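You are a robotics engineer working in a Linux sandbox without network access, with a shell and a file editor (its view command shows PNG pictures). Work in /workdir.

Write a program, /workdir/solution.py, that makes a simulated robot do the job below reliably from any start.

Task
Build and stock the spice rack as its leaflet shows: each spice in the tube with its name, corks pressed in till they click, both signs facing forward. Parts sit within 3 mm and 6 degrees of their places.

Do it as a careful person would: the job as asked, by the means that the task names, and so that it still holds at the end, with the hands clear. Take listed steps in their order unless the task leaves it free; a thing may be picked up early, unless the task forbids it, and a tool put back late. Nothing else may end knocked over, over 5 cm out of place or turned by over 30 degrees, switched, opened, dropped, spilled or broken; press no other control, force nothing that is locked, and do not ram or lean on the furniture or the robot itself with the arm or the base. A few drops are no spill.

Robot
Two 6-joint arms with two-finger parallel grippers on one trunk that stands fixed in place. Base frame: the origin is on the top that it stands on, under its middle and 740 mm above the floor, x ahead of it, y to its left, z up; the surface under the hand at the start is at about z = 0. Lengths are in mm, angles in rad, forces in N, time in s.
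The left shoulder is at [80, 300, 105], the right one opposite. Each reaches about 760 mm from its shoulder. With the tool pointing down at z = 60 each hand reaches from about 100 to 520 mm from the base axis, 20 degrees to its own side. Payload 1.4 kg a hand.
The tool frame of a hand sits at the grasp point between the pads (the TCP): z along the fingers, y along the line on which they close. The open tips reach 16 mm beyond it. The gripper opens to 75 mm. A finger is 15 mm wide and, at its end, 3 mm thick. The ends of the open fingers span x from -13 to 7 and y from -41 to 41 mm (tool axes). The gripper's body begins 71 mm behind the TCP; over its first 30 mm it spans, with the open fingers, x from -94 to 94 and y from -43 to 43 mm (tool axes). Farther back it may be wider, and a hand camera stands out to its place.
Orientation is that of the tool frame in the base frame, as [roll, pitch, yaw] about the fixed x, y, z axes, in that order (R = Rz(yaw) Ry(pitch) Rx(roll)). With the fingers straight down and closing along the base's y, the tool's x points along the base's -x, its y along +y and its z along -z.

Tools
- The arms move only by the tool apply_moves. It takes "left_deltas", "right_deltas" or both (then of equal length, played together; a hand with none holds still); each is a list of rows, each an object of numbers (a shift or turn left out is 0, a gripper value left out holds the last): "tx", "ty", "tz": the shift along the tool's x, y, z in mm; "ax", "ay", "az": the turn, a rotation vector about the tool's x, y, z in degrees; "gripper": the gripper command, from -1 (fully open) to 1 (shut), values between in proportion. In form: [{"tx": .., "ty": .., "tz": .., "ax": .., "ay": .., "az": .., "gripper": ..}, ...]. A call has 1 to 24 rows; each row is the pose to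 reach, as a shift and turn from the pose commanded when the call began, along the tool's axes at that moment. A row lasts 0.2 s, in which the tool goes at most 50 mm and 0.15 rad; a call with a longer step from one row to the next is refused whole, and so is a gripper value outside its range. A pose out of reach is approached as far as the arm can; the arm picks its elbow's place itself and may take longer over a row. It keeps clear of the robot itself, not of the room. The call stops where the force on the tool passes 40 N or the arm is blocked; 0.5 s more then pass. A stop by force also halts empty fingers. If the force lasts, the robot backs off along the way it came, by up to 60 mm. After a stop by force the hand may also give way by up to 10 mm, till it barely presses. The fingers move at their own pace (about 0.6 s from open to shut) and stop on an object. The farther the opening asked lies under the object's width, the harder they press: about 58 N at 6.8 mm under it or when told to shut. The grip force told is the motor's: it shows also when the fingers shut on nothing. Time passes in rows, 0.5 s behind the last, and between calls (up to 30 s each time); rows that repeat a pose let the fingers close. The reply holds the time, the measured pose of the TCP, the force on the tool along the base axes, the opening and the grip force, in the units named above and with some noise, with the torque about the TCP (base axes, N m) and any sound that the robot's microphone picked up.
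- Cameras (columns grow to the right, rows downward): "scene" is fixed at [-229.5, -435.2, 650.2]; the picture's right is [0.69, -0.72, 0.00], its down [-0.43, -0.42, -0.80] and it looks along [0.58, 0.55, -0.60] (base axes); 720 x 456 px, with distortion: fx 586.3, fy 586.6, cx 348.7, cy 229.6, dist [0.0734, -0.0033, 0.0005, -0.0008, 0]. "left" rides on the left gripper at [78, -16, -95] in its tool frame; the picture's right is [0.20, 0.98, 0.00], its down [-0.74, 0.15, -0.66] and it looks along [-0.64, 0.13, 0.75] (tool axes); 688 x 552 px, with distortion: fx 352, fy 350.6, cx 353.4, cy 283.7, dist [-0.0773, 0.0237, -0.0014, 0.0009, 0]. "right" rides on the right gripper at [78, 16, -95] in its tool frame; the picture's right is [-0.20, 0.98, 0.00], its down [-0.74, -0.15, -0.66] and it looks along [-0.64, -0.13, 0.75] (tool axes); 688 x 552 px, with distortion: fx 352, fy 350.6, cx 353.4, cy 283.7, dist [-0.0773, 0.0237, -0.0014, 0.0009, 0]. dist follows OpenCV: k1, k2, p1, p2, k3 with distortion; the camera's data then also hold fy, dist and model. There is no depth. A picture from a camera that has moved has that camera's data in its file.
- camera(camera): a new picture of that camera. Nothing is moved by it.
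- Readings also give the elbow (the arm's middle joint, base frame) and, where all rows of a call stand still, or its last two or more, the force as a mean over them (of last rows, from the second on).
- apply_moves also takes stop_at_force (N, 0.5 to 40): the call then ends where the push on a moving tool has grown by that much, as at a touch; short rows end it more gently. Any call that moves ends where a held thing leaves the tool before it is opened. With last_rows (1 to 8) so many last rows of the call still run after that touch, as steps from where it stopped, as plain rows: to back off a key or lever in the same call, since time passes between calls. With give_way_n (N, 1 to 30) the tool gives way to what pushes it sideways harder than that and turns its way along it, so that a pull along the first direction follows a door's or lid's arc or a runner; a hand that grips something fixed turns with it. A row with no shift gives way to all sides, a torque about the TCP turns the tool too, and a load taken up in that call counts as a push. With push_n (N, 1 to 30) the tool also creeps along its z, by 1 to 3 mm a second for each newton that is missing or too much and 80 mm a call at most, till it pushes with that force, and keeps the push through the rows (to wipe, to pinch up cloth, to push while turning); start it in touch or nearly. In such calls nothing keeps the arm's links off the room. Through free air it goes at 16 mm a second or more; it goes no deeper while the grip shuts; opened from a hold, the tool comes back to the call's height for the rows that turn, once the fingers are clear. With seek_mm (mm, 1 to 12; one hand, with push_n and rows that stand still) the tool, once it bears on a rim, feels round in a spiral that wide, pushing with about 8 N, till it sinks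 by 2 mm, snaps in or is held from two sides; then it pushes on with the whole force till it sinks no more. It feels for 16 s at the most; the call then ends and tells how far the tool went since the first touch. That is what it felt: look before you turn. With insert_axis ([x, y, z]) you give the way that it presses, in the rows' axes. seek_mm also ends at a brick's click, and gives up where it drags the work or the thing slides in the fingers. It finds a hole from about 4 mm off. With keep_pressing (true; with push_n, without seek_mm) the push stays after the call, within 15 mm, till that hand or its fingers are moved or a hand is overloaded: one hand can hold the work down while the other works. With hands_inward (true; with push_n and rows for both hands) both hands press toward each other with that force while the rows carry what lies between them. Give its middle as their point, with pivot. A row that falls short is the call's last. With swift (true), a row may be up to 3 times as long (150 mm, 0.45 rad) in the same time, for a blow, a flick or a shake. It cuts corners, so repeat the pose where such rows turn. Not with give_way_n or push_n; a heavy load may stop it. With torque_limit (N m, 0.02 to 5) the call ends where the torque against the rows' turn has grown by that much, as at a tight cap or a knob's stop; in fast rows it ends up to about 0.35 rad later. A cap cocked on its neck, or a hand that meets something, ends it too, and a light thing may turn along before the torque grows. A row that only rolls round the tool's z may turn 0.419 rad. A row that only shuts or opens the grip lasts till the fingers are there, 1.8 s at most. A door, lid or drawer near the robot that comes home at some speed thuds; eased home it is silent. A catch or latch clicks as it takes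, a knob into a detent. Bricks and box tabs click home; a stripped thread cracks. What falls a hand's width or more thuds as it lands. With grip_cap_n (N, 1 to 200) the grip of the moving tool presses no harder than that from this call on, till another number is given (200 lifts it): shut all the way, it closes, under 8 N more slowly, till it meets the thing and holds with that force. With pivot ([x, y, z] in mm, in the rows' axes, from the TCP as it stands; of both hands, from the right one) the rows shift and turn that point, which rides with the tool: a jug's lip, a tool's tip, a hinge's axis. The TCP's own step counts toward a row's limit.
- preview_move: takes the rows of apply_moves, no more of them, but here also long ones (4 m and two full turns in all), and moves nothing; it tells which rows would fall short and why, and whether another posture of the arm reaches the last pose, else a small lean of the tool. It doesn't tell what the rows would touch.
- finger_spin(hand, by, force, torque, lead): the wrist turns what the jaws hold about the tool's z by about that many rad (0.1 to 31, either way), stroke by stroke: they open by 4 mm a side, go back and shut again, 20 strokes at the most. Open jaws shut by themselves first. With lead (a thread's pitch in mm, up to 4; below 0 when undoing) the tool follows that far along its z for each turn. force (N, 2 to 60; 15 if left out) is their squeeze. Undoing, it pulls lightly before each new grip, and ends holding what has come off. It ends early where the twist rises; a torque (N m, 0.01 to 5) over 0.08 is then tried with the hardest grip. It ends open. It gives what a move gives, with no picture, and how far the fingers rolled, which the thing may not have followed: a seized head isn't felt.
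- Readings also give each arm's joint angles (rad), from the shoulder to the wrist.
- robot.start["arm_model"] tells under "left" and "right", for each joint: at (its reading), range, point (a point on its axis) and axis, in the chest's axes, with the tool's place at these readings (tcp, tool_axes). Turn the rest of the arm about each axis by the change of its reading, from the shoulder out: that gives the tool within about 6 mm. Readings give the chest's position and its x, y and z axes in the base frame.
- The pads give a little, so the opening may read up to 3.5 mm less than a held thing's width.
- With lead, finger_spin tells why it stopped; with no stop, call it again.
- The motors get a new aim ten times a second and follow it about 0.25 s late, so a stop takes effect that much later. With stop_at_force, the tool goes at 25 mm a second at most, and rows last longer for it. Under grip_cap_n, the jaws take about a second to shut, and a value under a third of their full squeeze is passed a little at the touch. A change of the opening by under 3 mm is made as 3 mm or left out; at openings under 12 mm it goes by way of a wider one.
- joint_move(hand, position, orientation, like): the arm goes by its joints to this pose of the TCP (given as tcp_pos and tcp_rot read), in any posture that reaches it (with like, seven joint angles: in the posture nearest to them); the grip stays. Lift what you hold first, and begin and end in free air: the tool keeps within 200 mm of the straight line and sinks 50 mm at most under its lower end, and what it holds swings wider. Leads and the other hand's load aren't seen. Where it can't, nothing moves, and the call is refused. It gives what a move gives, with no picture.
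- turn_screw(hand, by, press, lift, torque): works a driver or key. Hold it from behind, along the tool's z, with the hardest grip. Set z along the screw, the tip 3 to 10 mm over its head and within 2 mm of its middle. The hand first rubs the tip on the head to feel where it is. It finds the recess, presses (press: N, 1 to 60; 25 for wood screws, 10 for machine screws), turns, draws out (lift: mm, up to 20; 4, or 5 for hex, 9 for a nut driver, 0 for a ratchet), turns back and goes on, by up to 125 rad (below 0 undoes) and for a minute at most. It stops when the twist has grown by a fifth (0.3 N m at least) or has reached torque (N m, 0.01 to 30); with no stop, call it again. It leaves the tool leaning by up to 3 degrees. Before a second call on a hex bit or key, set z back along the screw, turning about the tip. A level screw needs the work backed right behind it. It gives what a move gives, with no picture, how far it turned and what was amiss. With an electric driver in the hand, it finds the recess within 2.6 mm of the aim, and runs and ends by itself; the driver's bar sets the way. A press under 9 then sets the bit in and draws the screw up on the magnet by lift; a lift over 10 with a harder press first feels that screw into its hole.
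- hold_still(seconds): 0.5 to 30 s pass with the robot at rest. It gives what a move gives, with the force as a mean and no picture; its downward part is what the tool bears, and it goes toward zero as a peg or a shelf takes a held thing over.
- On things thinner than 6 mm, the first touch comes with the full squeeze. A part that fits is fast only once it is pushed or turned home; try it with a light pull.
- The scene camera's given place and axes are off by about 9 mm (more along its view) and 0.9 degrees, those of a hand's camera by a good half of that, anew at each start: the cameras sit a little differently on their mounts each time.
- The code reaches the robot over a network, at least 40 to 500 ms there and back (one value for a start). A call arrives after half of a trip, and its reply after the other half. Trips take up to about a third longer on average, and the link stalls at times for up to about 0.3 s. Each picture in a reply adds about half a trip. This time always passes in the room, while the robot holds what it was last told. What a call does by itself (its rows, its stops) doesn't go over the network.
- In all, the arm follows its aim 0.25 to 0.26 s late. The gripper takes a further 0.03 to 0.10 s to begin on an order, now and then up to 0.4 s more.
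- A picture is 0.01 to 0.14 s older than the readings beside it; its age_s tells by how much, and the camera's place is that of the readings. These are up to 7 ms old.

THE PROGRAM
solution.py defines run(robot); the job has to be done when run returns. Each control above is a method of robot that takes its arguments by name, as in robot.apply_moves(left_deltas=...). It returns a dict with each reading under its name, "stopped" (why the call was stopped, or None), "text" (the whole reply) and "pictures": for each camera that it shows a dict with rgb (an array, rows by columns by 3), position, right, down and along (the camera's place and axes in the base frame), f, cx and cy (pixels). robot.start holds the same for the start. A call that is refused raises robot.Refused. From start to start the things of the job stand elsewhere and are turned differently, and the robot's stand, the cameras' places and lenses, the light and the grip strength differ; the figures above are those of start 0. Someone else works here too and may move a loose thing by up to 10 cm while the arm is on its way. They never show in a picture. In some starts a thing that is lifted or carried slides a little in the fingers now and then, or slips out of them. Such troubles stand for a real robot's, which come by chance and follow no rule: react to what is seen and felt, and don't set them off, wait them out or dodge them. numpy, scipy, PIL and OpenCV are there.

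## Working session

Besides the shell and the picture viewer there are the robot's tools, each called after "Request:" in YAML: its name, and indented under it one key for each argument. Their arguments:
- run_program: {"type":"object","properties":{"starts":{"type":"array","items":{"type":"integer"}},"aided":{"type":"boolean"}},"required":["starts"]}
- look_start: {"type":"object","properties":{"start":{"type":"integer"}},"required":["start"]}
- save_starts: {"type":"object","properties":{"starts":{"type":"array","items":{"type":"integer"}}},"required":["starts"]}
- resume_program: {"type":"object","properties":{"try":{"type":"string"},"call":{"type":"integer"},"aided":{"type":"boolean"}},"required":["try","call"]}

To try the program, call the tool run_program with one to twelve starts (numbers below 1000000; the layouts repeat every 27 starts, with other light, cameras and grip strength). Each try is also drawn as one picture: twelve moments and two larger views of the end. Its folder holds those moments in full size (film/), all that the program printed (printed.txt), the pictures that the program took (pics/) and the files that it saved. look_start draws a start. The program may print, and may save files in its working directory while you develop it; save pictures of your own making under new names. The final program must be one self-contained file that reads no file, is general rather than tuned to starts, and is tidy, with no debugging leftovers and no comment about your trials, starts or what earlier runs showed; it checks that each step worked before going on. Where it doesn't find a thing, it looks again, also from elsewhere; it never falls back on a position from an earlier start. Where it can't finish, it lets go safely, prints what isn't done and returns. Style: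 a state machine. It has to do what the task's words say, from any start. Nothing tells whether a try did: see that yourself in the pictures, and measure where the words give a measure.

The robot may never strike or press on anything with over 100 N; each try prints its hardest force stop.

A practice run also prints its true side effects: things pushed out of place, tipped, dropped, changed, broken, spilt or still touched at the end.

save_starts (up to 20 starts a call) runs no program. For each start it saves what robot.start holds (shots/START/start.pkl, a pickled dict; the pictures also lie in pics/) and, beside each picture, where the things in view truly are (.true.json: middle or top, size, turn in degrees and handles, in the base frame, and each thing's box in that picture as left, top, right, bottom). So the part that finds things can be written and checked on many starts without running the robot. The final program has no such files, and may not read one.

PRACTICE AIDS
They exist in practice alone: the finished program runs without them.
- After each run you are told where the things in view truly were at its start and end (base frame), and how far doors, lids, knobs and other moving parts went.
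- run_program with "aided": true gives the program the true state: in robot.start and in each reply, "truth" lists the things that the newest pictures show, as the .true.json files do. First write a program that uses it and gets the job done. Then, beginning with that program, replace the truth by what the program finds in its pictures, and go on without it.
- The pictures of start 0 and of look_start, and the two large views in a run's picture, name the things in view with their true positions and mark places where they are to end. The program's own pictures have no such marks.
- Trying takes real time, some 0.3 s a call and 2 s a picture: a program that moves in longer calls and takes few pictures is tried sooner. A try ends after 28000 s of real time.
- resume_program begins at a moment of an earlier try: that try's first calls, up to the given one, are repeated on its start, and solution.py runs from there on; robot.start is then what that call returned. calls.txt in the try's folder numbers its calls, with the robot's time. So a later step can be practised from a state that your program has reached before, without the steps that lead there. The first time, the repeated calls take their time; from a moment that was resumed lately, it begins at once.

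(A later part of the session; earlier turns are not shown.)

Request:
run_program:
  starts: [90,97,86,104,81,82,83,85,87,89,91,93]
  aided: true

```text
start 90: the program ran to its end; ended at 1831 s after 585 calls; force stops 0; side effects: rack sign is still touched; picture: runs/026_start90/film.png
truly, at the start (base frame, mm): rack base middle [369.0, 267.0, 11.0], turned -110.0 degrees; top rail middle [172.0, 273.0, 6.0], turned 76.0 degrees; rack upright middle [377.0, 93.0, 42.0], turned -90.0 degrees; rack upright middle [377.0, 37.0, 42.0], turned -90.0 degrees; long cinnamon bark middle [427.0, 449.0, 45.0], turned -90.0 degrees; blue-labelled tube middle [150.0, 555.0, 53.0], turned 76.0 degrees; vanilla pod bundle middle [337.0, 449.0, 47.0], turned -90.0 degrees; green-labelled tube middle [519.0, 503.0, 53.0], turned 178.0 degrees; lemongrass stalk middle [247.0, 449.0, 47.0], turned -90.0 degrees; header sign middle [451.0, 65.0, 90.0], turned -90.0 degrees; price sign middle [310.0, 65.0, 23.0], turned -90.0 degrees; cork stopper middle [160.0, -84.0, 13.0], turned -132.0 degrees; cork stopper middle [181.0, 51.0, 13.0], turned -75.0 degrees; cork stopper middle [249.0, -9.0, 13.0], turned 178.0 degrees; walnut mill box middle [402.0, -310.0, 67.0], turned -90.0 degrees; napkin middle [128.0, 717.0, 17.0], its own corners [[145.0, 759.0, 1.0], [205.0, 731.0, 13.0], [173.0, 682.0, 10.0], [17.0, 743.0, 1.0]], 30% lying open
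truly, at the end (base frame, mm): rack base middle [368.0, 267.0, 11.0], turned -110.0 degrees; top rail middle [368.0, 267.0, 76.0], turned 70.0 degrees; rack upright middle [338.0, 182.0, 46.0], turned -110.0 degrees; rack upright middle [399.0, 352.0, 46.0], turned -110.0 degrees; red-labelled tube middle [386.0, 316.0, 63.0], turned -57.0 degrees; long cinnamon bark middle [386.0, 316.0, 54.0], turned -111.0 degrees; blue-labelled tube middle [368.0, 267.0, 63.0], turned -3.0 degrees; vanilla pod bundle middle [368.0, 268.0, 56.0], turned -124.0 degrees; green-labelled tube middle [350.0, 218.0, 63.0], turned 143.0 degrees; lemongrass stalk middle [347.0, 220.0, 56.0], turned -155.0 degrees; header sign middle [395.0, 265.0, 110.0], turned -110.0 degrees; price sign middle [335.0, 278.0, 28.0], turned -110.0 degrees; cork stopper middle [386.0, 316.0, 117.0], turned 44.0 degrees; cork stopper middle [350.0, 218.0, 117.0], turned -80.0 degrees; cork stopper middle [368.0, 267.0, 117.0], turned -67.0 degrees; rack leaflet middle [608.0, 244.0, 133.0], turned -93.0 degrees
left upright: in place
right upright: in place
top rail: in place
red tube: in place
blue tube: in place
green tube: in place
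cinnamon: in place
vanilla: in place
lemongrass: in place
cork of the red tube: in place
cork of the blue tube: in place
cork of the green tube: in place
price sign: in place
AIM: the right arm is too far from where it should be
AIM: the right arm is too far from where it should be
AIM: the right arm is too far from where it should be
AIM: the right arm is too far from where it should be
AIM: the right arm is too far from where it should be
AIM: the right arm is too far from where it should be
AIM: the right arm is too far from where it should be
AIM: the right arm is too far from where it should be
AIM: the right arm is too far from where it should be
AIM: the right arm is too far from where it should be
AIM: the right arm is too far from where it should be
ABORT dev limit

start 97: the program ran to its end; ended at 1806 s after 539 calls; force stops 2, the hardest at 40 N; side effects: none; picture: runs/026_start97/film.png
truly, at the start (base frame, mm): rack base middle [358.0, 416.0, 11.0], turned -93.0 degrees; top rail middle [130.0, 438.0, 6.0], turned 170.0 degrees; rack upright middle [327.0, 243.0, 42.0], turned -90.0 degrees; rack upright middle [327.0, 187.0, 42.0], turned -90.0 degrees; red-labelled tube middle [214.0, 709.0, 53.0], turned -53.0 degrees; long cinnamon bark middle [377.0, 599.0, 45.0], turned -90.0 degrees; blue-labelled tube middle [120.0, 609.0, 53.0], turned 42.0 degrees; vanilla pod bundle middle [287.0, 599.0, 47.0], turned -90.0 degrees; green-labelled tube middle [125.0, 673.0, 53.0], turned -178.0 degrees; lemongrass stalk middle [197.0, 599.0, 47.0], turned -90.0 degrees; header sign middle [401.0, 215.0, 90.0], turned -90.0 degrees; price sign middle [260.0, 215.0, 23.0], turned -90.0 degrees; cork stopper middle [174.0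, 213.0, 13.0], turned 47.0 degrees; cork stopper middle [116.0, 100.0, 13.0], turned 14.0 degrees; cork stopper middle [132.0, 349.0, 13.0], turned 50.0 degrees; ring burr middle [397.0, -295.0, 10.0], turned -55.0 degrees
truly, at the end (base frame, mm): rack base middle [358.0, 415.0, 11.0], turned -93.0 degrees; top rail middle [358.0, 415.0, 76.0], turned -93.0 degrees; rack upright middle [353.0, 325.0, 46.0], turned -93.0 degrees; rack upright middle [363.0, 505.0, 46.0], turned -93.0 degrees; red-labelled tube middle [361.0, 467.0, 63.0], turned -101.0 degrees; long cinnamon bark middle [361.0, 465.0, 54.0], turned -107.0 degrees; blue-labelled tube middle [358.0, 415.0, 63.0], turned -5.0 degrees; vanilla pod bundle middle [357.0, 417.0, 56.0], turned -137.0 degrees; green-labelled tube middle [355.0, 363.0, 63.0], turned 119.0 degrees; lemongrass stalk middle [352.0, 363.0, 56.0], turned -137.0 degrees; header sign middle [400.0, 215.0, 90.0], turned -90.0 degrees; price sign middle [260.0, 215.0, 23.0], turned -90.0 degrees; cork stopper middle [358.0, 415.0, 117.0], turned -149.0 degrees; cork stopper middle [355.0, 363.0, 117.0], turned -168.0 degrees; cork stopper middle [132.0, 349.0, 13.0], turned 50.0 degrees; filling stand middle [287.0, 630.0, 9.0], turned -90.0 degrees
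left upright: in place
right upright: in place
top rail: in place
red tube: in place
blue tube: in place
green tube: in place
cinnamon: in place
vanilla: in place
lemongrass: in place
cork of the blue tube: in place
cork of the green tube: in place
cork of the red tube: found
cork of the red tube: found
cork of the red tube: found
cork of the red tube: found
REACH: the right arm didn't get through: stopped in row 20 (right hand): the force on the tool passed its limit at 40 N (the readings are from after the stop); the commanded pose is now the measured one
REACH: the cork of the red tube isn't where it was
cork of the red tube: found
REACH: the cork of the red tube isn't where it was
cork of the red tube: found
REACH: the left arm didn't get through: stopped in row 16 (left hand): the force on the tool passed its limit at 40 N (the readings are from after the stop); the commanded pose is now the measured one
GRASP: something is in the left arm's way
Not done: cork of the red tube, price sign, header sign

start 86: the program ran to its end; ended at 2154 s after 651 calls; force stops 0; side effects: none; picture: runs/026_start86/film.png
truly, at the start (base frame, mm): rack base middle [338.0, 380.0, 11.0], turned -91.0 degrees; top rail middle [232.0, 340.0, 6.0], turned 80.0 degrees; rack upright middle [377.0, 193.0, 42.0], turned -90.0 degrees; rack upright middle [377.0, 137.0, 42.0], turned -90.0 degrees; red-labelled tube middle [95.0, 509.0, 53.0], turned -3.0 degrees; long cinnamon bark middle [427.0, 549.0, 45.0], turned -90.0 degrees; blue-labelled tube middle [397.0, 661.0, 53.0], turned 9.0 degrees; vanilla pod bundle middle [337.0, 549.0, 47.0], turned -90.0 degrees; green-labelled tube middle [312.0, 660.0, 53.0], turned 62.0 degrees; lemongrass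 stalk middle [247.0, 549.0, 47.0], turned -90.0 degrees; header sign middle [451.0, 165.0, 90.0], turned -90.0 degrees; price sign middle [310.0, 165.0, 23.0], turned -90.0 degrees; cork stopper middle [186.0, 127.0, 13.0], turned -146.0 degrees; cork stopper middle [147.0, 444.0, 13.0], turned -149.0 degrees; cork stopper middle [208.0, 16.0, 13.0], turned -16.0 degrees; steel crank middle [367.0, -381.0, 9.0], turned -90.0 degrees
truly, at the end (base frame, mm): rack base middle [339.0, 380.0, 11.0], turned -91.0 degrees; top rail middle [338.0, 380.0, 76.0], turned 89.0 degrees; rack upright middle [336.0, 290.0, 46.0], turned -91.0 degrees; rack upright middle [340.0, 470.0, 46.0], turned -91.0 degrees; red-labelled tube middle [340.0, 432.0, 63.0], turned -78.0 degrees; long cinnamon bark middle [340.0, 430.0, 54.0], turned -76.0 degrees; blue-labelled tube middle [339.0, 380.0, 63.0], turned -22.0 degrees; vanilla pod bundle middle [338.0, 378.0, 56.0], turned -120.0 degrees; green-labelled tube middle [338.0, 327.0, 63.0], turned 2.0 degrees; lemongrass stalk middle [335.0, 327.0, 56.0], turned -135.0 degrees; header sign middle [371.0, 379.0, 95.0], turned -91.0 degrees; price sign middle [303.0, 380.0, 28.0], turned -91.0 degrees; cork stopper middle [338.0, 327.0, 117.0], turned 31.0 degrees; cork stopper middle [340.0, 432.0, 117.0], turned -105.0 degrees; cork stopper middle [339.0, 380.0, 117.0], turned 103.0 degrees; filling stand middle [337.0, 580.0, 9.0], turned -90.0 degrees
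left upright: in place
right upright: in place
top rail: in place
red tube: in place
blue tube: in place
green tube: in place
cinnamon: in place
vanilla: in place
lemongrass: in place
cork of the red tube: in place
cork of the blue tube: in place
REACH: the cork of the green tube isn't where it was
cork of the green tube: not found
cork of the green tube: not found
cork of the green tube: found
REACH: the cork of the green tube isn't where it was
cork of the green tube: found
REACH: the cork of the green tube isn't where it was
cork of the green tube: found
REACH: the cork of the green tube isn't where it was
cork of the green tube: found
REACH: the cork of the green tube isn't where it was
cork of the green tube: found
REACH: the cork of the green tube isn't where it was
cork of the green tube: found
cork of the green tube: in place
price sign: in place
header sign: in place
The spice rack is built and stocked.

start 104: the program ran to its end; ended at 1594 s after 538 calls; force stops 0; side effects: none; picture: runs/026_start104/film.png
truly, at the start (base frame, mm): rack base middle [398.0, 364.0, 11.0], turned -94.0 degrees; top rail middle [156.0, 431.0, 6.0], turned 3.0 degrees; rack upright middle [363.0, 186.0, 42.0], turned -100.0 degrees; rack upright middle [354.0, 131.0, 42.0], turned -100.0 degrees; red-labelled tube middle [112.0, 498.0, 53.0], turned -172.0 degrees; long cinnamon bark middle [427.0, 549.0, 45.0], turned -90.0 degrees; blue-labelled tube middle [390.0, 658.0, 53.0], turned -83.0 degrees; vanilla pod bundle middle [337.0, 549.0, 47.0], turned -90.0 degrees; green-labelled tube middle [139.0, 549.0, 53.0], turned -28.0 degrees; lemongrass stalk middle [247.0, 549.0, 47.0], turned -90.0 degrees; header sign middle [431.0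, 146.0, 90.0], turned -100.0 degrees; price sign middle [292.0, 170.0, 23.0], turned -100.0 degrees; cork stopper middle [221.0, 215.0, 13.0], turned 61.0 degrees; cork stopper middle [517.0, 109.0, 13.0], turned -15.0 degrees; cork stopper middle [190.0, 367.0, 13.0], turned -165.0 degrees; steel crank middle [367.0, -381.0, 9.0], turned -90.0 degrees
truly, at the end (base frame, mm): rack base middle [398.0, 364.0, 11.0], turned -94.0 degrees; top rail middle [397.0, 364.0, 76.0], turned -94.0 degrees; rack upright middle [392.0, 274.0, 46.0], turned -94.0 degrees; rack upright middle [403.0, 454.0, 46.0], turned -94.0 degrees; red-labelled tube middle [401.0, 416.0, 63.0], turned 153.0 degrees; long cinnamon bark middle [400.0, 415.0, 54.0], turned -107.0 degrees; blue-labelled tube middle [398.0, 363.0, 63.0], turned -116.0 degrees; vanilla pod bundle middle [394.0, 361.0, 56.0], turned -122.0 degrees; green-labelled tube middle [394.0, 312.0, 63.0], turned -35.0 degrees; lemongrass stalk middle [390.0, 313.0, 56.0], turned -86.0 degrees; header sign middle [432.0, 361.0, 95.0], turned -93.0 degrees; price sign middle [363.0, 365.0, 28.0], turned -93.0 degrees; cork stopper middle [398.0, 363.0, 117.0], turned 119.0 degrees; cork stopper middle [394.0, 312.0, 117.0], turned -108.0 degrees; cork stopper middle [401.0, 416.0, 117.0], turned 162.0 degrees; filling stand middle [337.0, 580.0, 9.0], turned -90.0 degrees
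cork of the green tube: found
left upright: in place
right upright: in place
top rail: in place
red tube: in place
blue tube: in place
green tube: in place
cinnamon: in place
vanilla: in place
lemongrass: in place
cork of the red tube: in place
cork of the blue tube: in place
cork of the green tube: in place
price sign: in place
header sign: in place
The spice rack is built and stocked.

start 81: the program ran to its end; ended at 1652 s after 548 calls; force stops 0; side effects: none; picture: runs/026_start81/film.png
truly, at the start (base frame, mm): rack base middle [405.0, 62.0, 11.0], turned -81.0 degrees; top rail middle [188.0, 114.0, 6.0], turned 159.0 degrees; rack upright middle [339.0, -115.0, 42.0], turned -82.0 degrees; rack upright middle [346.0, -171.0, 42.0], turned -82.0 degrees; red-labelled tube middle [369.0, 361.0, 53.0], turned 61.0 degrees; long cinnamon bark middle [436.0, 243.0, 45.0], turned -89.0 degrees; blue-labelled tube middle [435.0, 303.0, 58.0], turned -89.0 degrees; vanilla pod bundle middle [346.0, 242.0, 47.0], turned -89.0 degrees; green-labelled tube middle [124.0, 221.0, 53.0], turned -127.0 degrees; lemongrass stalk middle [256.0, 241.0, 47.0], turned -89.0 degrees; header sign middle [416.0, -133.0, 90.0], turned -82.0 degrees; price sign middle [276.0, -152.0, 23.0], turned -82.0 degrees; cork stopper middle [218.0, -3.0, 13.0], turned -83.0 degrees; cork stopper middle [133.0, -118.0, 13.0], turned -126.0 degrees; cork stopper middle [144.0, -56.0, 13.0], turned -90.0 degrees; iron bridge middle [410.0, -315.0, 27.0], turned -90.0 degrees
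truly, at the end (base frame, mm): rack base middle [405.0, 62.0, 11.0], turned -81.0 degrees; top rail middle [406.0, 62.0, 76.0], turned 99.0 degrees; rack upright middle [392.0, 151.0, 46.0], turned -81.0 degrees; rack upright middle [420.0, -27.0, 46.0], turned -81.0 degrees; red-labelled tube middle [397.0, 113.0, 63.0], turned 25.0 degrees; long cinnamon bark middle [400.0, 112.0, 54.0], turned -96.0 degrees; blue-labelled tube middle [405.0, 62.0, 63.0], turned -126.0 degrees; vanilla pod bundle middle [405.0, 61.0, 56.0], turned -111.0 degrees; green-labelled tube middle [413.0, 11.0, 63.0], turned 167.0 degrees; lemongrass stalk middle [414.0, 12.0, 56.0], turned -142.0 degrees; header sign middle [439.0, 66.0, 95.0], turned -81.0 degrees; price sign middle [371.0, 57.0, 28.0], turned -81.0 degrees; cork stopper middle [397.0, 113.0, 117.0], turned -59.0 degrees; cork stopper middle [405.0, 62.0, 117.0], turned -56.0 degrees; cork stopper middle [413.0, 11.0, 117.0], turned -67.0 degrees; napkin middle [128.0, 517.0, 17.0], its own corners [[145.0, 559.0, 1.0], [205.0, 531.0, 13.0], [173.0, 482.0, 10.0], [17.0, 543.0, 1.0]], 30% lying open
left upright: in place
right upright: in place
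top rail: in place
red tube: in place
blue tube: in place
green tube: in place
cinnamon: in place
vanilla: in place
lemongrass: in place
cork of the red tube: in place
cork of the blue tube: in place
cork of the green tube: in place
price sign: in place
header sign: in place
The spice rack is built and stocked.

start 82: the program ran to its end; ended at 1711 s after 554 calls; force stops 0; side effects: none; picture: runs/026_start82/film.png
truly, at the start (base frame, mm): rack base middle [396.0, 180.0, 11.0], turned -78.0 degrees; top rail middle [166.0, 106.0, 6.0], turned 170.0 degrees; rack upright middle [360.0, -10.0, 42.0], turned -78.0 degrees; rack upright middle [372.0, -65.0, 42.0], turned -78.0 degrees; red-labelled tube middle [137.0, 399.0, 53.0], turned -97.0 degrees; long cinnamon bark middle [427.0, 349.0, 45.0], turned -90.0 degrees; blue-labelled tube middle [381.0, 463.0, 53.0], turned 5.0 degrees; vanilla pod bundle middle [337.0, 349.0, 47.0], turned -90.0 degrees; green-labelled tube middle [293.0, 203.0, 53.0], turned 147.0 degrees; lemongrass stalk middle [247.0, 349.0, 47.0], turned -90.0 degrees; header sign middle [438.0, -22.0, 90.0], turned -78.0 degrees; price sign middle [301.0, -52.0, 23.0], turned -78.0 degrees; cork stopper middle [180.0, -38.0, 13.0], turned -60.0 degrees; cork stopper middle [231.0, -95.0, 13.0], turned 14.0 degrees; cork stopper middle [148.0, -173.0, 13.0], turned 99.0 degrees; burr spindle middle [465.0, -250.0, 64.0], turned -90.0 degrees
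truly, at the end (base frame, mm): rack base middle [396.0, 180.0, 11.0], turned -78.0 degrees; top rail middle [395.0, 180.0, 76.0], turned 102.0 degrees; rack upright middle [377.0, 268.0, 46.0], turned -78.0 degrees; rack upright middle [414.0, 92.0, 46.0], turned -78.0 degrees; red-labelled tube middle [385.0, 231.0, 63.0], turned 144.0 degrees; long cinnamon bark middle [385.0, 230.0, 54.0], turned -108.0 degrees; blue-labelled tube middle [395.0, 180.0, 63.0], turned -42.0 degrees; vanilla pod bundle middle [395.0, 182.0, 56.0], turned -122.0 degrees; green-labelled tube middle [406.0, 129.0, 63.0], turned 144.0 degrees; lemongrass stalk middle [405.0, 131.0, 56.0], turned -168.0 degrees; header sign middle [429.0, 188.0, 95.0], turned -78.0 degrees; price sign middle [362.0, 172.0, 28.0], turned -78.0 degrees; cork stopper middle [385.0, 231.0, 117.0], turned -33.0 degrees; cork stopper middle [395.0, 180.0, 117.0], turned 42.0 degrees; cork stopper middle [406.0, 129.0, 117.0], turned -173.0 degrees; filling stand middle [337.0, 380.0, 9.0], turned -90.0 degrees
left upright: in place
right upright: in place
top rail: in place
red tube: in place
blue tube: in place
green tube: in place
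cinnamon: in place
vanilla: in place
lemongrass: in place
cork of the red tube: in place
cork of the blue tube: in place
GRASP: the left arm didn't get through: it fell short
GRASP: the left arm didn't get through: it fell short
cork of the green tube: in place
price sign: in place
header sign: in place
The spice rack is built and stocked.

start 83: the program ran to its end; ended at 2243 s after 682 calls; force stops 0; side effects: none; picture: runs/026_start83/film.png
truly, at the start (base frame, mm): rack base middle [398.0, 189.0, 11.0], turned -75.0 degrees; top rail middle [238.0, 64.0, 6.0], turned -95.0 degrees; rack upright middle [374.0, 1.0, 42.0], turned -87.0 degrees; rack upright middle [377.0, -55.0, 42.0], turned -87.0 degrees; red-labelled tube middle [261.0, 277.0, 53.0], turned -27.0 degrees; long cinnamon bark middle [427.0, 349.0, 45.0], turned -90.0 degrees; blue-labelled tube middle [458.0, 455.0, 53.0], turned -74.0 degrees; vanilla pod bundle middle [337.0, 349.0, 47.0], turned -90.0 degrees; green-labelled tube middle [167.0, 316.0, 53.0], turned 1.0 degrees; lemongrass stalk middle [247.0, 349.0, 47.0], turned -90.0 degrees; header sign middle [450.0, -24.0, 90.0], turned -87.0 degrees; price sign middle [309.0, -30.0, 23.0], turned -87.0 degrees; cork stopper middle [139.0, -160.0, 13.0], turned 161.0 degrees; cork stopper middle [357.0, -184.0, 13.0], turned 97.0 degrees; burr spindle middle [465.0, -250.0, 64.0], turned -90.0 degrees; iron bridge middle [410.0, -215.0, 27.0], turned -90.0 degrees
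truly, at the end (base frame, mm): rack base middle [398.0, 189.0, 11.0], turned -75.0 degrees; top rail middle [399.0, 188.0, 76.0], turned -75.0 degrees; rack upright middle [375.0, 275.0, 46.0], turned -75.0 degrees; rack upright middle [422.0, 102.0, 46.0], turned -75.0 degrees; red-labelled tube middle [385.0, 238.0, 63.0], turned -53.0 degrees; long cinnamon bark middle [385.0, 239.0, 54.0], turned -103.0 degrees; blue-labelled tube middle [399.0, 188.0, 63.0], turned -102.0 degrees; vanilla pod bundle middle [395.0, 189.0, 56.0], turned -118.0 degrees; green-labelled tube middle [412.0, 138.0, 63.0], turned -102.0 degrees; lemongrass stalk middle [412.0, 140.0, 56.0], turned -164.0 degrees; header sign middle [431.0, 198.0, 95.0], turned -75.0 degrees; price sign middle [365.0, 179.0, 28.0], turned -75.0 degrees; cork stopper middle [399.0, 188.0, 117.0], turned 177.0 degrees; cork stopper middle [385.0, 238.0, 117.0], turned 82.0 degrees; cork stopper middle [412.0, 138.0, 117.0], turned 146.0 degrees; filling stand middle [337.0, 380.0, 9.0], turned -90.0 degrees
left upright: in place
right upright: in place
top rail: in place
red tube: in place
blue tube: in place
green tube: in place
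cinnamon: in place
vanilla: in place
lemongrass: in place
REACH: the cork of the red tube isn't where it was
cork of the red tube: found
cork of the blue tube: in place
cork of the green tube: in place
cork of the red tube: in place
price sign: in place
header sign: in place
The spice rack is built and stocked.

start 85: the program ran to its end; ended at 2257 s after 715 calls; force stops 1, the hardest at 40 N; side effects: none; picture: runs/026_start85/film.png
truly, at the start (base frame, mm): rack base middle [417.0, 84.0, 11.0], turned -84.0 degrees; top rail middle [190.0, 159.0, 6.0], turned 0.0 degrees; rack upright middle [377.0, -107.0, 42.0], turned -90.0 degrees; rack upright middle [377.0, -163.0, 42.0], turned -90.0 degrees; red-labelled tube middle [164.0, 298.0, 53.0], turned 64.0 degrees; long cinnamon bark middle [428.0, 266.0, 45.0], turned -95.0 degrees; blue-labelled tube middle [433.0, 325.0, 58.0], turned -95.0 degrees; vanilla pod bundle middle [338.0, 273.0, 47.0], turned -95.0 degrees; green-labelled tube middle [239.0, 15.0, 53.0], turned 129.0 degrees; lemongrass stalk middle [248.0, 281.0, 47.0], turned -95.0 degrees; header sign middle [451.0, -135.0, 90.0], turned -90.0 degrees; price sign middle [310.0, -135.0, 23.0], turned -90.0 degrees; cork stopper middle [121.0, -72.0, 13.0], turned 176.0 degrees; cork stopper middle [139.0, 0.0, 13.0], turned 156.0 degrees; cork stopper middle [313.0, 28.0, 13.0], turned -71.0 degrees; iron bridge middle [410.0, -315.0, 27.0], turned -90.0 degrees
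truly, at the end (base frame, mm): rack base middle [417.0, 83.0, 11.0], turned -84.0 degrees; top rail middle [416.0, 84.0, 76.0], turned -84.0 degrees; rack upright middle [408.0, 173.0, 46.0], turned -84.0 degrees; rack upright middle [426.0, -6.0, 46.0], turned -84.0 degrees; red-labelled tube middle [412.0, 135.0, 63.0], turned -11.0 degrees; long cinnamon bark middle [410.0, 137.0, 54.0], turned -114.0 degrees; blue-labelled tube middle [417.0, 84.0, 63.0], turned -130.0 degrees; vanilla pod bundle middle [417.0, 84.0, 56.0], turned -115.0 degrees; green-labelled tube middle [165.0, -55.0, 14.0], turned 53.0 degrees; lemongrass stalk middle [160.0, -52.0, 8.0], turned 52.0 degrees; header sign middle [451.0, -135.0, 90.0], turned -90.0 degrees; price sign middle [310.0, -135.0, 23.0], turned -90.0 degrees; cork stopper middle [417.0, 84.0, 117.0], turned -133.0 degrees; cork stopper middle [411.0, 135.0, 117.0], turned 110.0 degrees; cork stopper middle [421.0, 33.0, 86.0], turned -115.0 degrees; napkin middle [128.0, 517.0, 17.0], its own corners [[145.0, 559.0, 1.0], [205.0, 531.0, 13.0], [173.0, 482.0, 10.0], [17.0, 543.0, 1.0]], 30% lying open
left upright: in place
right upright: in place
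top rail: in place
red tube: in place
blue tube: in place
green tube: in place
cinnamon: in place
vanilla: in place
lemongrass: in place
REACH: the left arm fell short
cork of the blue tube: in place
GRASP: the cork of the green tube isn't where it was
cork of the green tube: found
REACH: the cork of the red tube has been moved
CHECK: the cork of the green tube isn't in its place
cork of the green tube: not found
cork of the green tube: not found
cork of the green tube: not found
cork of the green tube: found
cork of the red tube: in place
REACH: the cork of the green tube isn't where it was
cork of the green tube: not found
cork of the green tube: found
cork of the green tube: found
REACH: the right arm didn't get through: stopped in row 21 (right hand): the force on the tool passed its limit at 40 N (the readings are from after the stop); the commanded pose is now the measured one
REACH: the cork of the green tube has been moved
REACH: the cork of the green tube isn't where it was
cork of the green tube: not found
Not done: cork of the green tube, price sign, header sign

start 87: the program ran to its end; ended at 1799 s after 581 calls; force stops 0; side effects: none; picture: runs/026_start87/film.png
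truly, at the start (base frame, mm): rack base middle [376.0, 388.0, 11.0], turned -107.0 degrees; top rail middle [203.0, 378.0, 6.0], turned -55.0 degrees; rack upright middle [375.0, 204.0, 42.0], turned -91.0 degrees; rack upright middle [374.0, 148.0, 42.0], turned -91.0 degrees; red-labelled tube middle [92.0, 531.0, 53.0], turned 87.0 degrees; long cinnamon bark middle [409.0, 561.0, 45.0], turned -93.0 degrees; blue-labelled tube middle [338.0, 670.0, 53.0], turned -169.0 degrees; vanilla pod bundle middle [319.0, 566.0, 47.0], turned -93.0 degrees; green-labelled tube middle [78.0, 459.0, 53.0], turned -144.0 degrees; lemongrass stalk middle [229.0, 571.0, 47.0], turned -93.0 degrees; header sign middle [448.0, 174.0, 90.0], turned -91.0 degrees; price sign middle [307.0, 177.0, 23.0], turned -91.0 degrees; cork stopper middle [122.0, 93.0, 13.0], turned -150.0 degrees; cork stopper middle [102.0, 172.0, 13.0], turned 105.0 degrees; steel crank middle [367.0, -381.0, 9.0], turned -90.0 degrees; card stand middle [379.0, 176.0, 20.0], turned -91.0 degrees
truly, at the end (base frame, mm): rack base middle [376.0, 388.0, 11.0], turned -106.0 degrees; top rail middle [376.0, 388.0, 76.0], turned 73.0 degrees; rack upright middle [350.0, 302.0, 46.0], turned -106.0 degrees; rack upright middle [402.0, 475.0, 46.0], turned -106.0 degrees; red-labelled tube middle [391.0, 438.0, 63.0], turned 26.0 degrees; long cinnamon bark middle [390.0, 439.0, 54.0], turned -105.0 degrees; blue-labelled tube middle [377.0, 388.0, 63.0], turned 159.0 degrees; vanilla pod bundle middle [376.0, 388.0, 56.0], turned -121.0 degrees; green-labelled tube middle [362.0, 338.0, 63.0], turned 111.0 degrees; lemongrass stalk middle [361.0, 338.0, 56.0], turned -147.0 degrees; header sign middle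 [409.0, 378.0, 95.0], turned -106.0 degrees; price sign middle [343.0, 398.0, 28.0], turned -106.0 degrees; cork stopper middle [391.0, 438.0, 117.0], turned -158.0 degrees; cork stopper middle [377.0, 388.0, 117.0], turned -78.0 degrees; cork stopper middle [362.0, 338.0, 117.0], turned 178.0 degrees; filling stand middle [320.0, 597.0, 9.0], turned -93.0 degrees
left upright: in place
right upright: in place
top rail: in place
red tube: in place
blue tube: in place
green tube: in place
cinnamon: in place
vanilla: in place
lemongrass: in place
REACH: the cork of the red tube isn't where it was
cork of the red tube: found
cork of the blue tube: in place
cork of the green tube: in place
cork of the red tube: in place
price sign: in place
header sign: in place
The spice rack is built and stocked.

start 89: the program ran to its end; ended at 1859 s after 556 calls; force stops 0; side effects: none; picture: runs/026_start89/film.png
truly, at the start (base frame, mm): rack base middle [407.0, 84.0, 11.0], turned -100.0 degrees; top rail middle [191.0, 137.0, 6.0], turned -11.0 degrees; rack upright middle [277.0, -109.0, 42.0], turned -88.0 degrees; rack upright middle [279.0, -165.0, 42.0], turned -88.0 degrees; red-labelled tube middle [337.0, 309.0, 58.0], turned -90.0 degrees; long cinnamon bark middle [427.0, 249.0, 45.0], turned -90.0 degrees; blue-labelled tube middle [269.0, 363.0, 53.0], turned 112.0 degrees; vanilla pod bundle middle [337.0, 249.0, 47.0], turned -90.0 degrees; green-labelled tube middle [386.0, 361.0, 53.0], turned 57.0 degrees; lemongrass stalk middle [247.0, 249.0, 47.0], turned -90.0 degrees; header sign middle [352.0, -135.0, 90.0], turned -88.0 degrees; price sign middle [211.0, -139.0, 23.0], turned -88.0 degrees; cork stopper middle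 [212.0, -15.0, 13.0], turned 6.0 degrees; cork stopper middle [128.0, 7.0, 13.0], turned -119.0 degrees; cork stopper middle [296.0, -15.0, 13.0], turned -58.0 degrees; iron bridge middle [410.0, -315.0, 27.0], turned -90.0 degrees
truly, at the end (base frame, mm): rack base middle [407.0, 84.0, 11.0], turned -100.0 degrees; top rail middle [407.0, 84.0, 76.0], turned 80.0 degrees; rack upright middle [423.0, 172.0, 46.0], turned -100.0 degrees; rack upright middle [391.0, -5.0, 46.0], turned -100.0 degrees; red-labelled tube middle [416.0, 135.0, 63.0], turned -115.0 degrees; long cinnamon bark middle [414.0, 135.0, 54.0], turned -116.0 degrees; blue-labelled tube middle [407.0, 84.0, 63.0], turned 58.0 degrees; vanilla pod bundle middle [403.0, 85.0, 56.0], turned -99.0 degrees; green-labelled tube middle [398.0, 33.0, 63.0], turned 3.0 degrees; lemongrass stalk middle [396.0, 35.0, 56.0], turned -146.0 degrees; header sign middle [441.0, 79.0, 95.0], turned -101.0 degrees; price sign middle [374.0, 90.0, 28.0], turned -100.0 degrees; cork stopper middle [407.0, 84.0, 117.0], turned -4.0 degrees; cork stopper middle [416.0, 135.0, 117.0], turned -85.0 degrees; cork stopper middle [398.0, 33.0, 117.0], turned -52.0 degrees; napkin middle [128.0, 517.0, 17.0], its own corners [[145.0, 559.0, 1.0], [205.0, 531.0, 13.0], [173.0, 482.0, 10.0], [17.0, 543.0, 1.0]], 30% lying open
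left upright: in place
right upright: in place
top rail: in place
red tube: in place
blue tube: in place
green tube: in place
cinnamon: in place
vanilla: in place
lemongrass: in place
cork of the red tube: in place
cork of the blue tube: in place
cork of the green tube: in place
price sign: in place
header sign: in place
The spice rack is built and stocked.

start 91: the program ran to its end; ended at 2064 s after 633 calls; force stops 0; side effects: none; picture: runs/026_start91/film.png
truly, at the start (base frame, mm): rack base middle [398.0, 195.0, 11.0], turned -97.0 degrees; top rail middle [188.0, 112.0, 6.0], turned -7.0 degrees; rack upright middle [316.0, 14.0, 42.0], turned -87.0 degrees; rack upright middle [319.0, -42.0, 42.0], turned -87.0 degrees; red-labelled tube middle [172.0, 372.0, 53.0], turned -43.0 degrees; long cinnamon bark middle [427.0, 349.0, 45.0], turned -90.0 degrees; vanilla pod bundle middle [337.0, 349.0, 47.0], turned -90.0 degrees; green-labelled tube middle [162.0, 297.0, 53.0], turned -148.0 degrees; lemongrass stalk middle [247.0, 349.0, 47.0], turned -90.0 degrees; header sign middle [392.0, -10.0, 90.0], turned -87.0 degrees; price sign middle [251.0, -18.0, 23.0], turned -87.0 degrees; cork stopper middle [466.0, -19.0, 13.0], turned 123.0 degrees; cork stopper middle [273.0, 270.0, 13.0], turned 114.0 degrees; cork stopper middle [183.0, -48.0, 13.0], turned -69.0 degrees; burr spindle middle [465.0, -250.0, 64.0], turned -90.0 degrees; iron bridge middle [410.0, -215.0, 27.0], turned -90.0 degrees
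truly, at the end (base frame, mm): rack base middle [398.0, 195.0, 11.0], turned -97.0 degrees; top rail middle [399.0, 195.0, 76.0], turned -97.0 degrees; rack upright middle [410.0, 284.0, 46.0], turned -97.0 degrees; rack upright middle [388.0, 106.0, 46.0], turned -97.0 degrees; red-labelled tube middle [405.0, 246.0, 63.0], turned -125.0 degrees; long cinnamon bark middle [406.0, 246.0, 54.0], turned -97.0 degrees; blue-labelled tube middle [398.0, 195.0, 63.0], turned -22.0 degrees; vanilla pod bundle middle [395.0, 196.0, 56.0], turned -128.0 degrees; green-labelled tube middle [392.0, 143.0, 63.0], turned 98.0 degrees; lemongrass stalk middle [392.0, 146.0, 56.0], turned -150.0 degrees; header sign middle [432.0, 192.0, 95.0], turned -97.0 degrees; price sign middle [365.0, 199.0, 28.0], turned -97.0 degrees; cork stopper middle [392.0, 143.0, 117.0], turned 147.0 degrees; cork stopper middle [398.0, 195.0, 117.0], turned 33.0 degrees; cork stopper middle [405.0, 246.0, 117.0], turned 3.0 degrees; napkin middle [128.0, 617.0, 17.0], its own corners [[145.0, 659.0, 1.0], [205.0, 631.0, 13.0], [173.0, 582.0, 10.0], [17.0, 643.0, 1.0]], 30% lying open
cork of the green tube: found
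left upright: in place
right upright: in place
top rail: in place
red tube: in place
blue tube: in place
GRASP: the right arm didn't get through: it fell short
green tube: in place
cinnamon: in place
vanilla: in place
lemongrass: in place
cork of the red tube: in place
cork of the blue tube: in place
cork of the green tube: in place
price sign: in place
header sign: in place
The spice rack is built and stocked.

start 93: the program ran to its end; ended at 1674 s after 537 calls; force stops 0; side effects: none; picture: runs/026_start93/film.png
truly, at the start (base frame, mm): rack base middle [384.0, 72.0, 11.0], turned -92.0 degrees; top rail middle [251.0, 81.0, 6.0], turned -86.0 degrees; rack upright middle [332.0, -103.0, 42.0], turned -101.0 degrees; rack upright middle [321.0, -157.0, 42.0], turned -101.0 degrees; red-labelled tube middle [275.0, 364.0, 53.0], turned 173.0 degrees; long cinnamon bark middle [417.0, 238.0, 45.0], turned -92.0 degrees; blue-labelled tube middle [119.0, 164.0, 53.0], turned 117.0 degrees; vanilla pod bundle middle [327.0, 241.0, 47.0], turned -92.0 degrees; green-labelled tube middle [181.0, 145.0, 53.0], turned -138.0 degrees; lemongrass stalk middle [237.0, 244.0, 47.0], turned -92.0 degrees; header sign middle [399.0, -145.0, 90.0], turned -101.0 degrees; price sign middle [261.0, -117.0, 23.0], turned -101.0 degrees; cork stopper middle [178.0, -89.0, 13.0], turned -26.0 degrees; cork stopper middle [153.0, 39.0, 13.0], turned -115.0 degrees; cork stopper middle [169.0, -178.0, 13.0], turned -7.0 degrees; iron bridge middle [410.0, -315.0, 27.0], turned -90.0 degrees
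truly, at the end (base frame, mm): rack base middle [384.0, 72.0, 11.0], turned -92.0 degrees; top rail middle [383.0, 72.0, 76.0], turned -92.0 degrees; rack upright middle [386.0, 162.0, 46.0], turned -92.0 degrees; rack upright middle [381.0, -18.0, 46.0], turned -92.0 degrees; red-labelled tube middle [385.0, 124.0, 63.0], turned 110.0 degrees; long cinnamon bark middle [384.0, 123.0, 54.0], turned -122.0 degrees; blue-labelled tube middle [383.0, 72.0, 63.0], turned 116.0 degrees; vanilla pod bundle middle [387.0, 75.0, 56.0], turned -109.0 degrees; green-labelled tube middle [382.0, 20.0, 63.0], turned -168.0 degrees; lemongrass stalk middle [379.0, 22.0, 56.0], turned -149.0 degrees; header sign middle [417.0, 71.0, 95.0], turned -92.0 degrees; price sign middle [349.0, 72.0, 28.0], turned -91.0 degrees; cork stopper middle [385.0, 124.0, 117.0], turned 3.0 degrees; cork stopper middle [382.0, 20.0, 117.0], turned -100.0 degrees; cork stopper middle [383.0, 72.0, 117.0], turned -7.0 degrees; napkin middle [128.0, 517.0, 17.0], its own corners [[145.0, 559.0, 1.0], [205.0, 531.0, 13.0], [173.0, 482.0, 10.0], [17.0, 543.0, 1.0]], 30% lying open
left upright: in place
right upright: in place
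top rail: in place
red tube: in place
blue tube: in place
green tube: in place
cinnamon: in place
vanilla: in place
lemongrass: in place
cork of the red tube: in place
cork of the blue tube: in place
cork of the green tube: in place
price sign: in place
header sign: in place
The spice rack is built and stocked.
```

```bash
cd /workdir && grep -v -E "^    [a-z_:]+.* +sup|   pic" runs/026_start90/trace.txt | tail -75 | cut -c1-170
```

```text
RECOVER #529 t1754 r1367 header sign
   gap 2.1
REPLAN #532 t1758 r1369 header sign
   plan header sign r60(0.0,2.3) cpu117
CARRY #532 t1758 r1369 header sign
AIM #533 t1760 r1371 header sign 0
  TROUBLE the right arm is too far from where it should be
RECOVER #534 t1760 r1372 header sign
   gap 2.1
REPLAN #537 t1764 r1374 header sign
   plan header sign r59(0.0,1.1) cpu117
CARRY #537 t1764 r1374 header sign
AIM #538 t1767 r1377 header sign 0
REPLAN #543 t1784 r1395 header sign
   plan header sign r59(0.0,2.3) cpu118
CARRY #543 t1784 r1395 header sign
AIM #544 t1787 r1398 header sign 0
  TROUBLE the right arm is too far from where it should be
RECOVER #545 t1787 r1399 header sign
   gap 2.1
REPLAN #548 t1791 r1401 header sign
   plan header sign r59(0.0,2.3) cpu118
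CARRY #548 t1791 r1401 header sign
AIM #549 t1793 r1402 header sign 0
  TROUBLE the right arm is too far from where it should be
RECOVER #550 t1793 r1403 header sign
   gap 2.1
REPLAN #553 t1796 r1405 header sign
   plan header sign r59(0.0,2.4) cpu119
CARRY #553 t1796 r1405 header sign
AIM #554 t1798 r1407 header sign 0
  TROUBLE the right arm is too far from where it should be
RECOVER #555 t1798 r1408 header sign
   gap 2.1
REPLAN #558 t1802 r1410 header sign
   plan header sign r59(0.0,2.4) cpu119
CARRY #558 t1802 r1410 header sign
AIM #559 t1803 r1411 header sign 0
  TROUBLE the right arm is too far from where it should be
RECOVER #560 t1803 r1412 header sign
   gap 2.1
REPLAN #563 t1807 r1414 header sign
   plan header sign r59(0.0,2.3) cpu119
CARRY #563 t1807 r1414 header sign
AIM #564 t1809 r1415 header sign 0
  TROUBLE the right arm is too far from where it should be
RECOVER #565 t1809 r1416 header sign
   gap 2.1
REPLAN #568 t1812 r1418 header sign
   plan header sign r59(0.0,2.4) cpu120
CARRY #568 t1812 r1418 header sign
AIM #569 t1814 r1419 header sign 0
  TROUBLE the right arm is too far from where it should be
RECOVER #570 t1814 r1421 header sign
   gap 2.1
REPLAN #573 t1818 r1423 header sign
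   plan header sign r59(0.0,2.4) cpu120
CARRY #573 t1818 r1423 header sign
AIM #574 t1819 r1424 header sign 0
  TROUBLE the right arm is too far from where it should be
RECOVER #575 t1819 r1425 header sign
   gap 2.1
REPLAN #578 t1823 r1427 header sign
   plan header sign r59(0.0,2.4) cpu120
CARRY #578 t1823 r1427 header sign
AIM #579 t1824 r1428 header sign 0
  TROUBLE the right arm is too far from where it should be
RECOVER #580 t1824 r1430 header sign
   gap 2.1
REPLAN #583 t1828 r1432 header sign
   plan header sign r59(0.0,2.4) cpu121
CARRY #583 t1828 r1432 header sign
AIM #584 t1830 r1433 header sign 0
  TROUBLE the right arm is too far from where it should be
END t1830 r1434 cpu121 mem373 calls585
```

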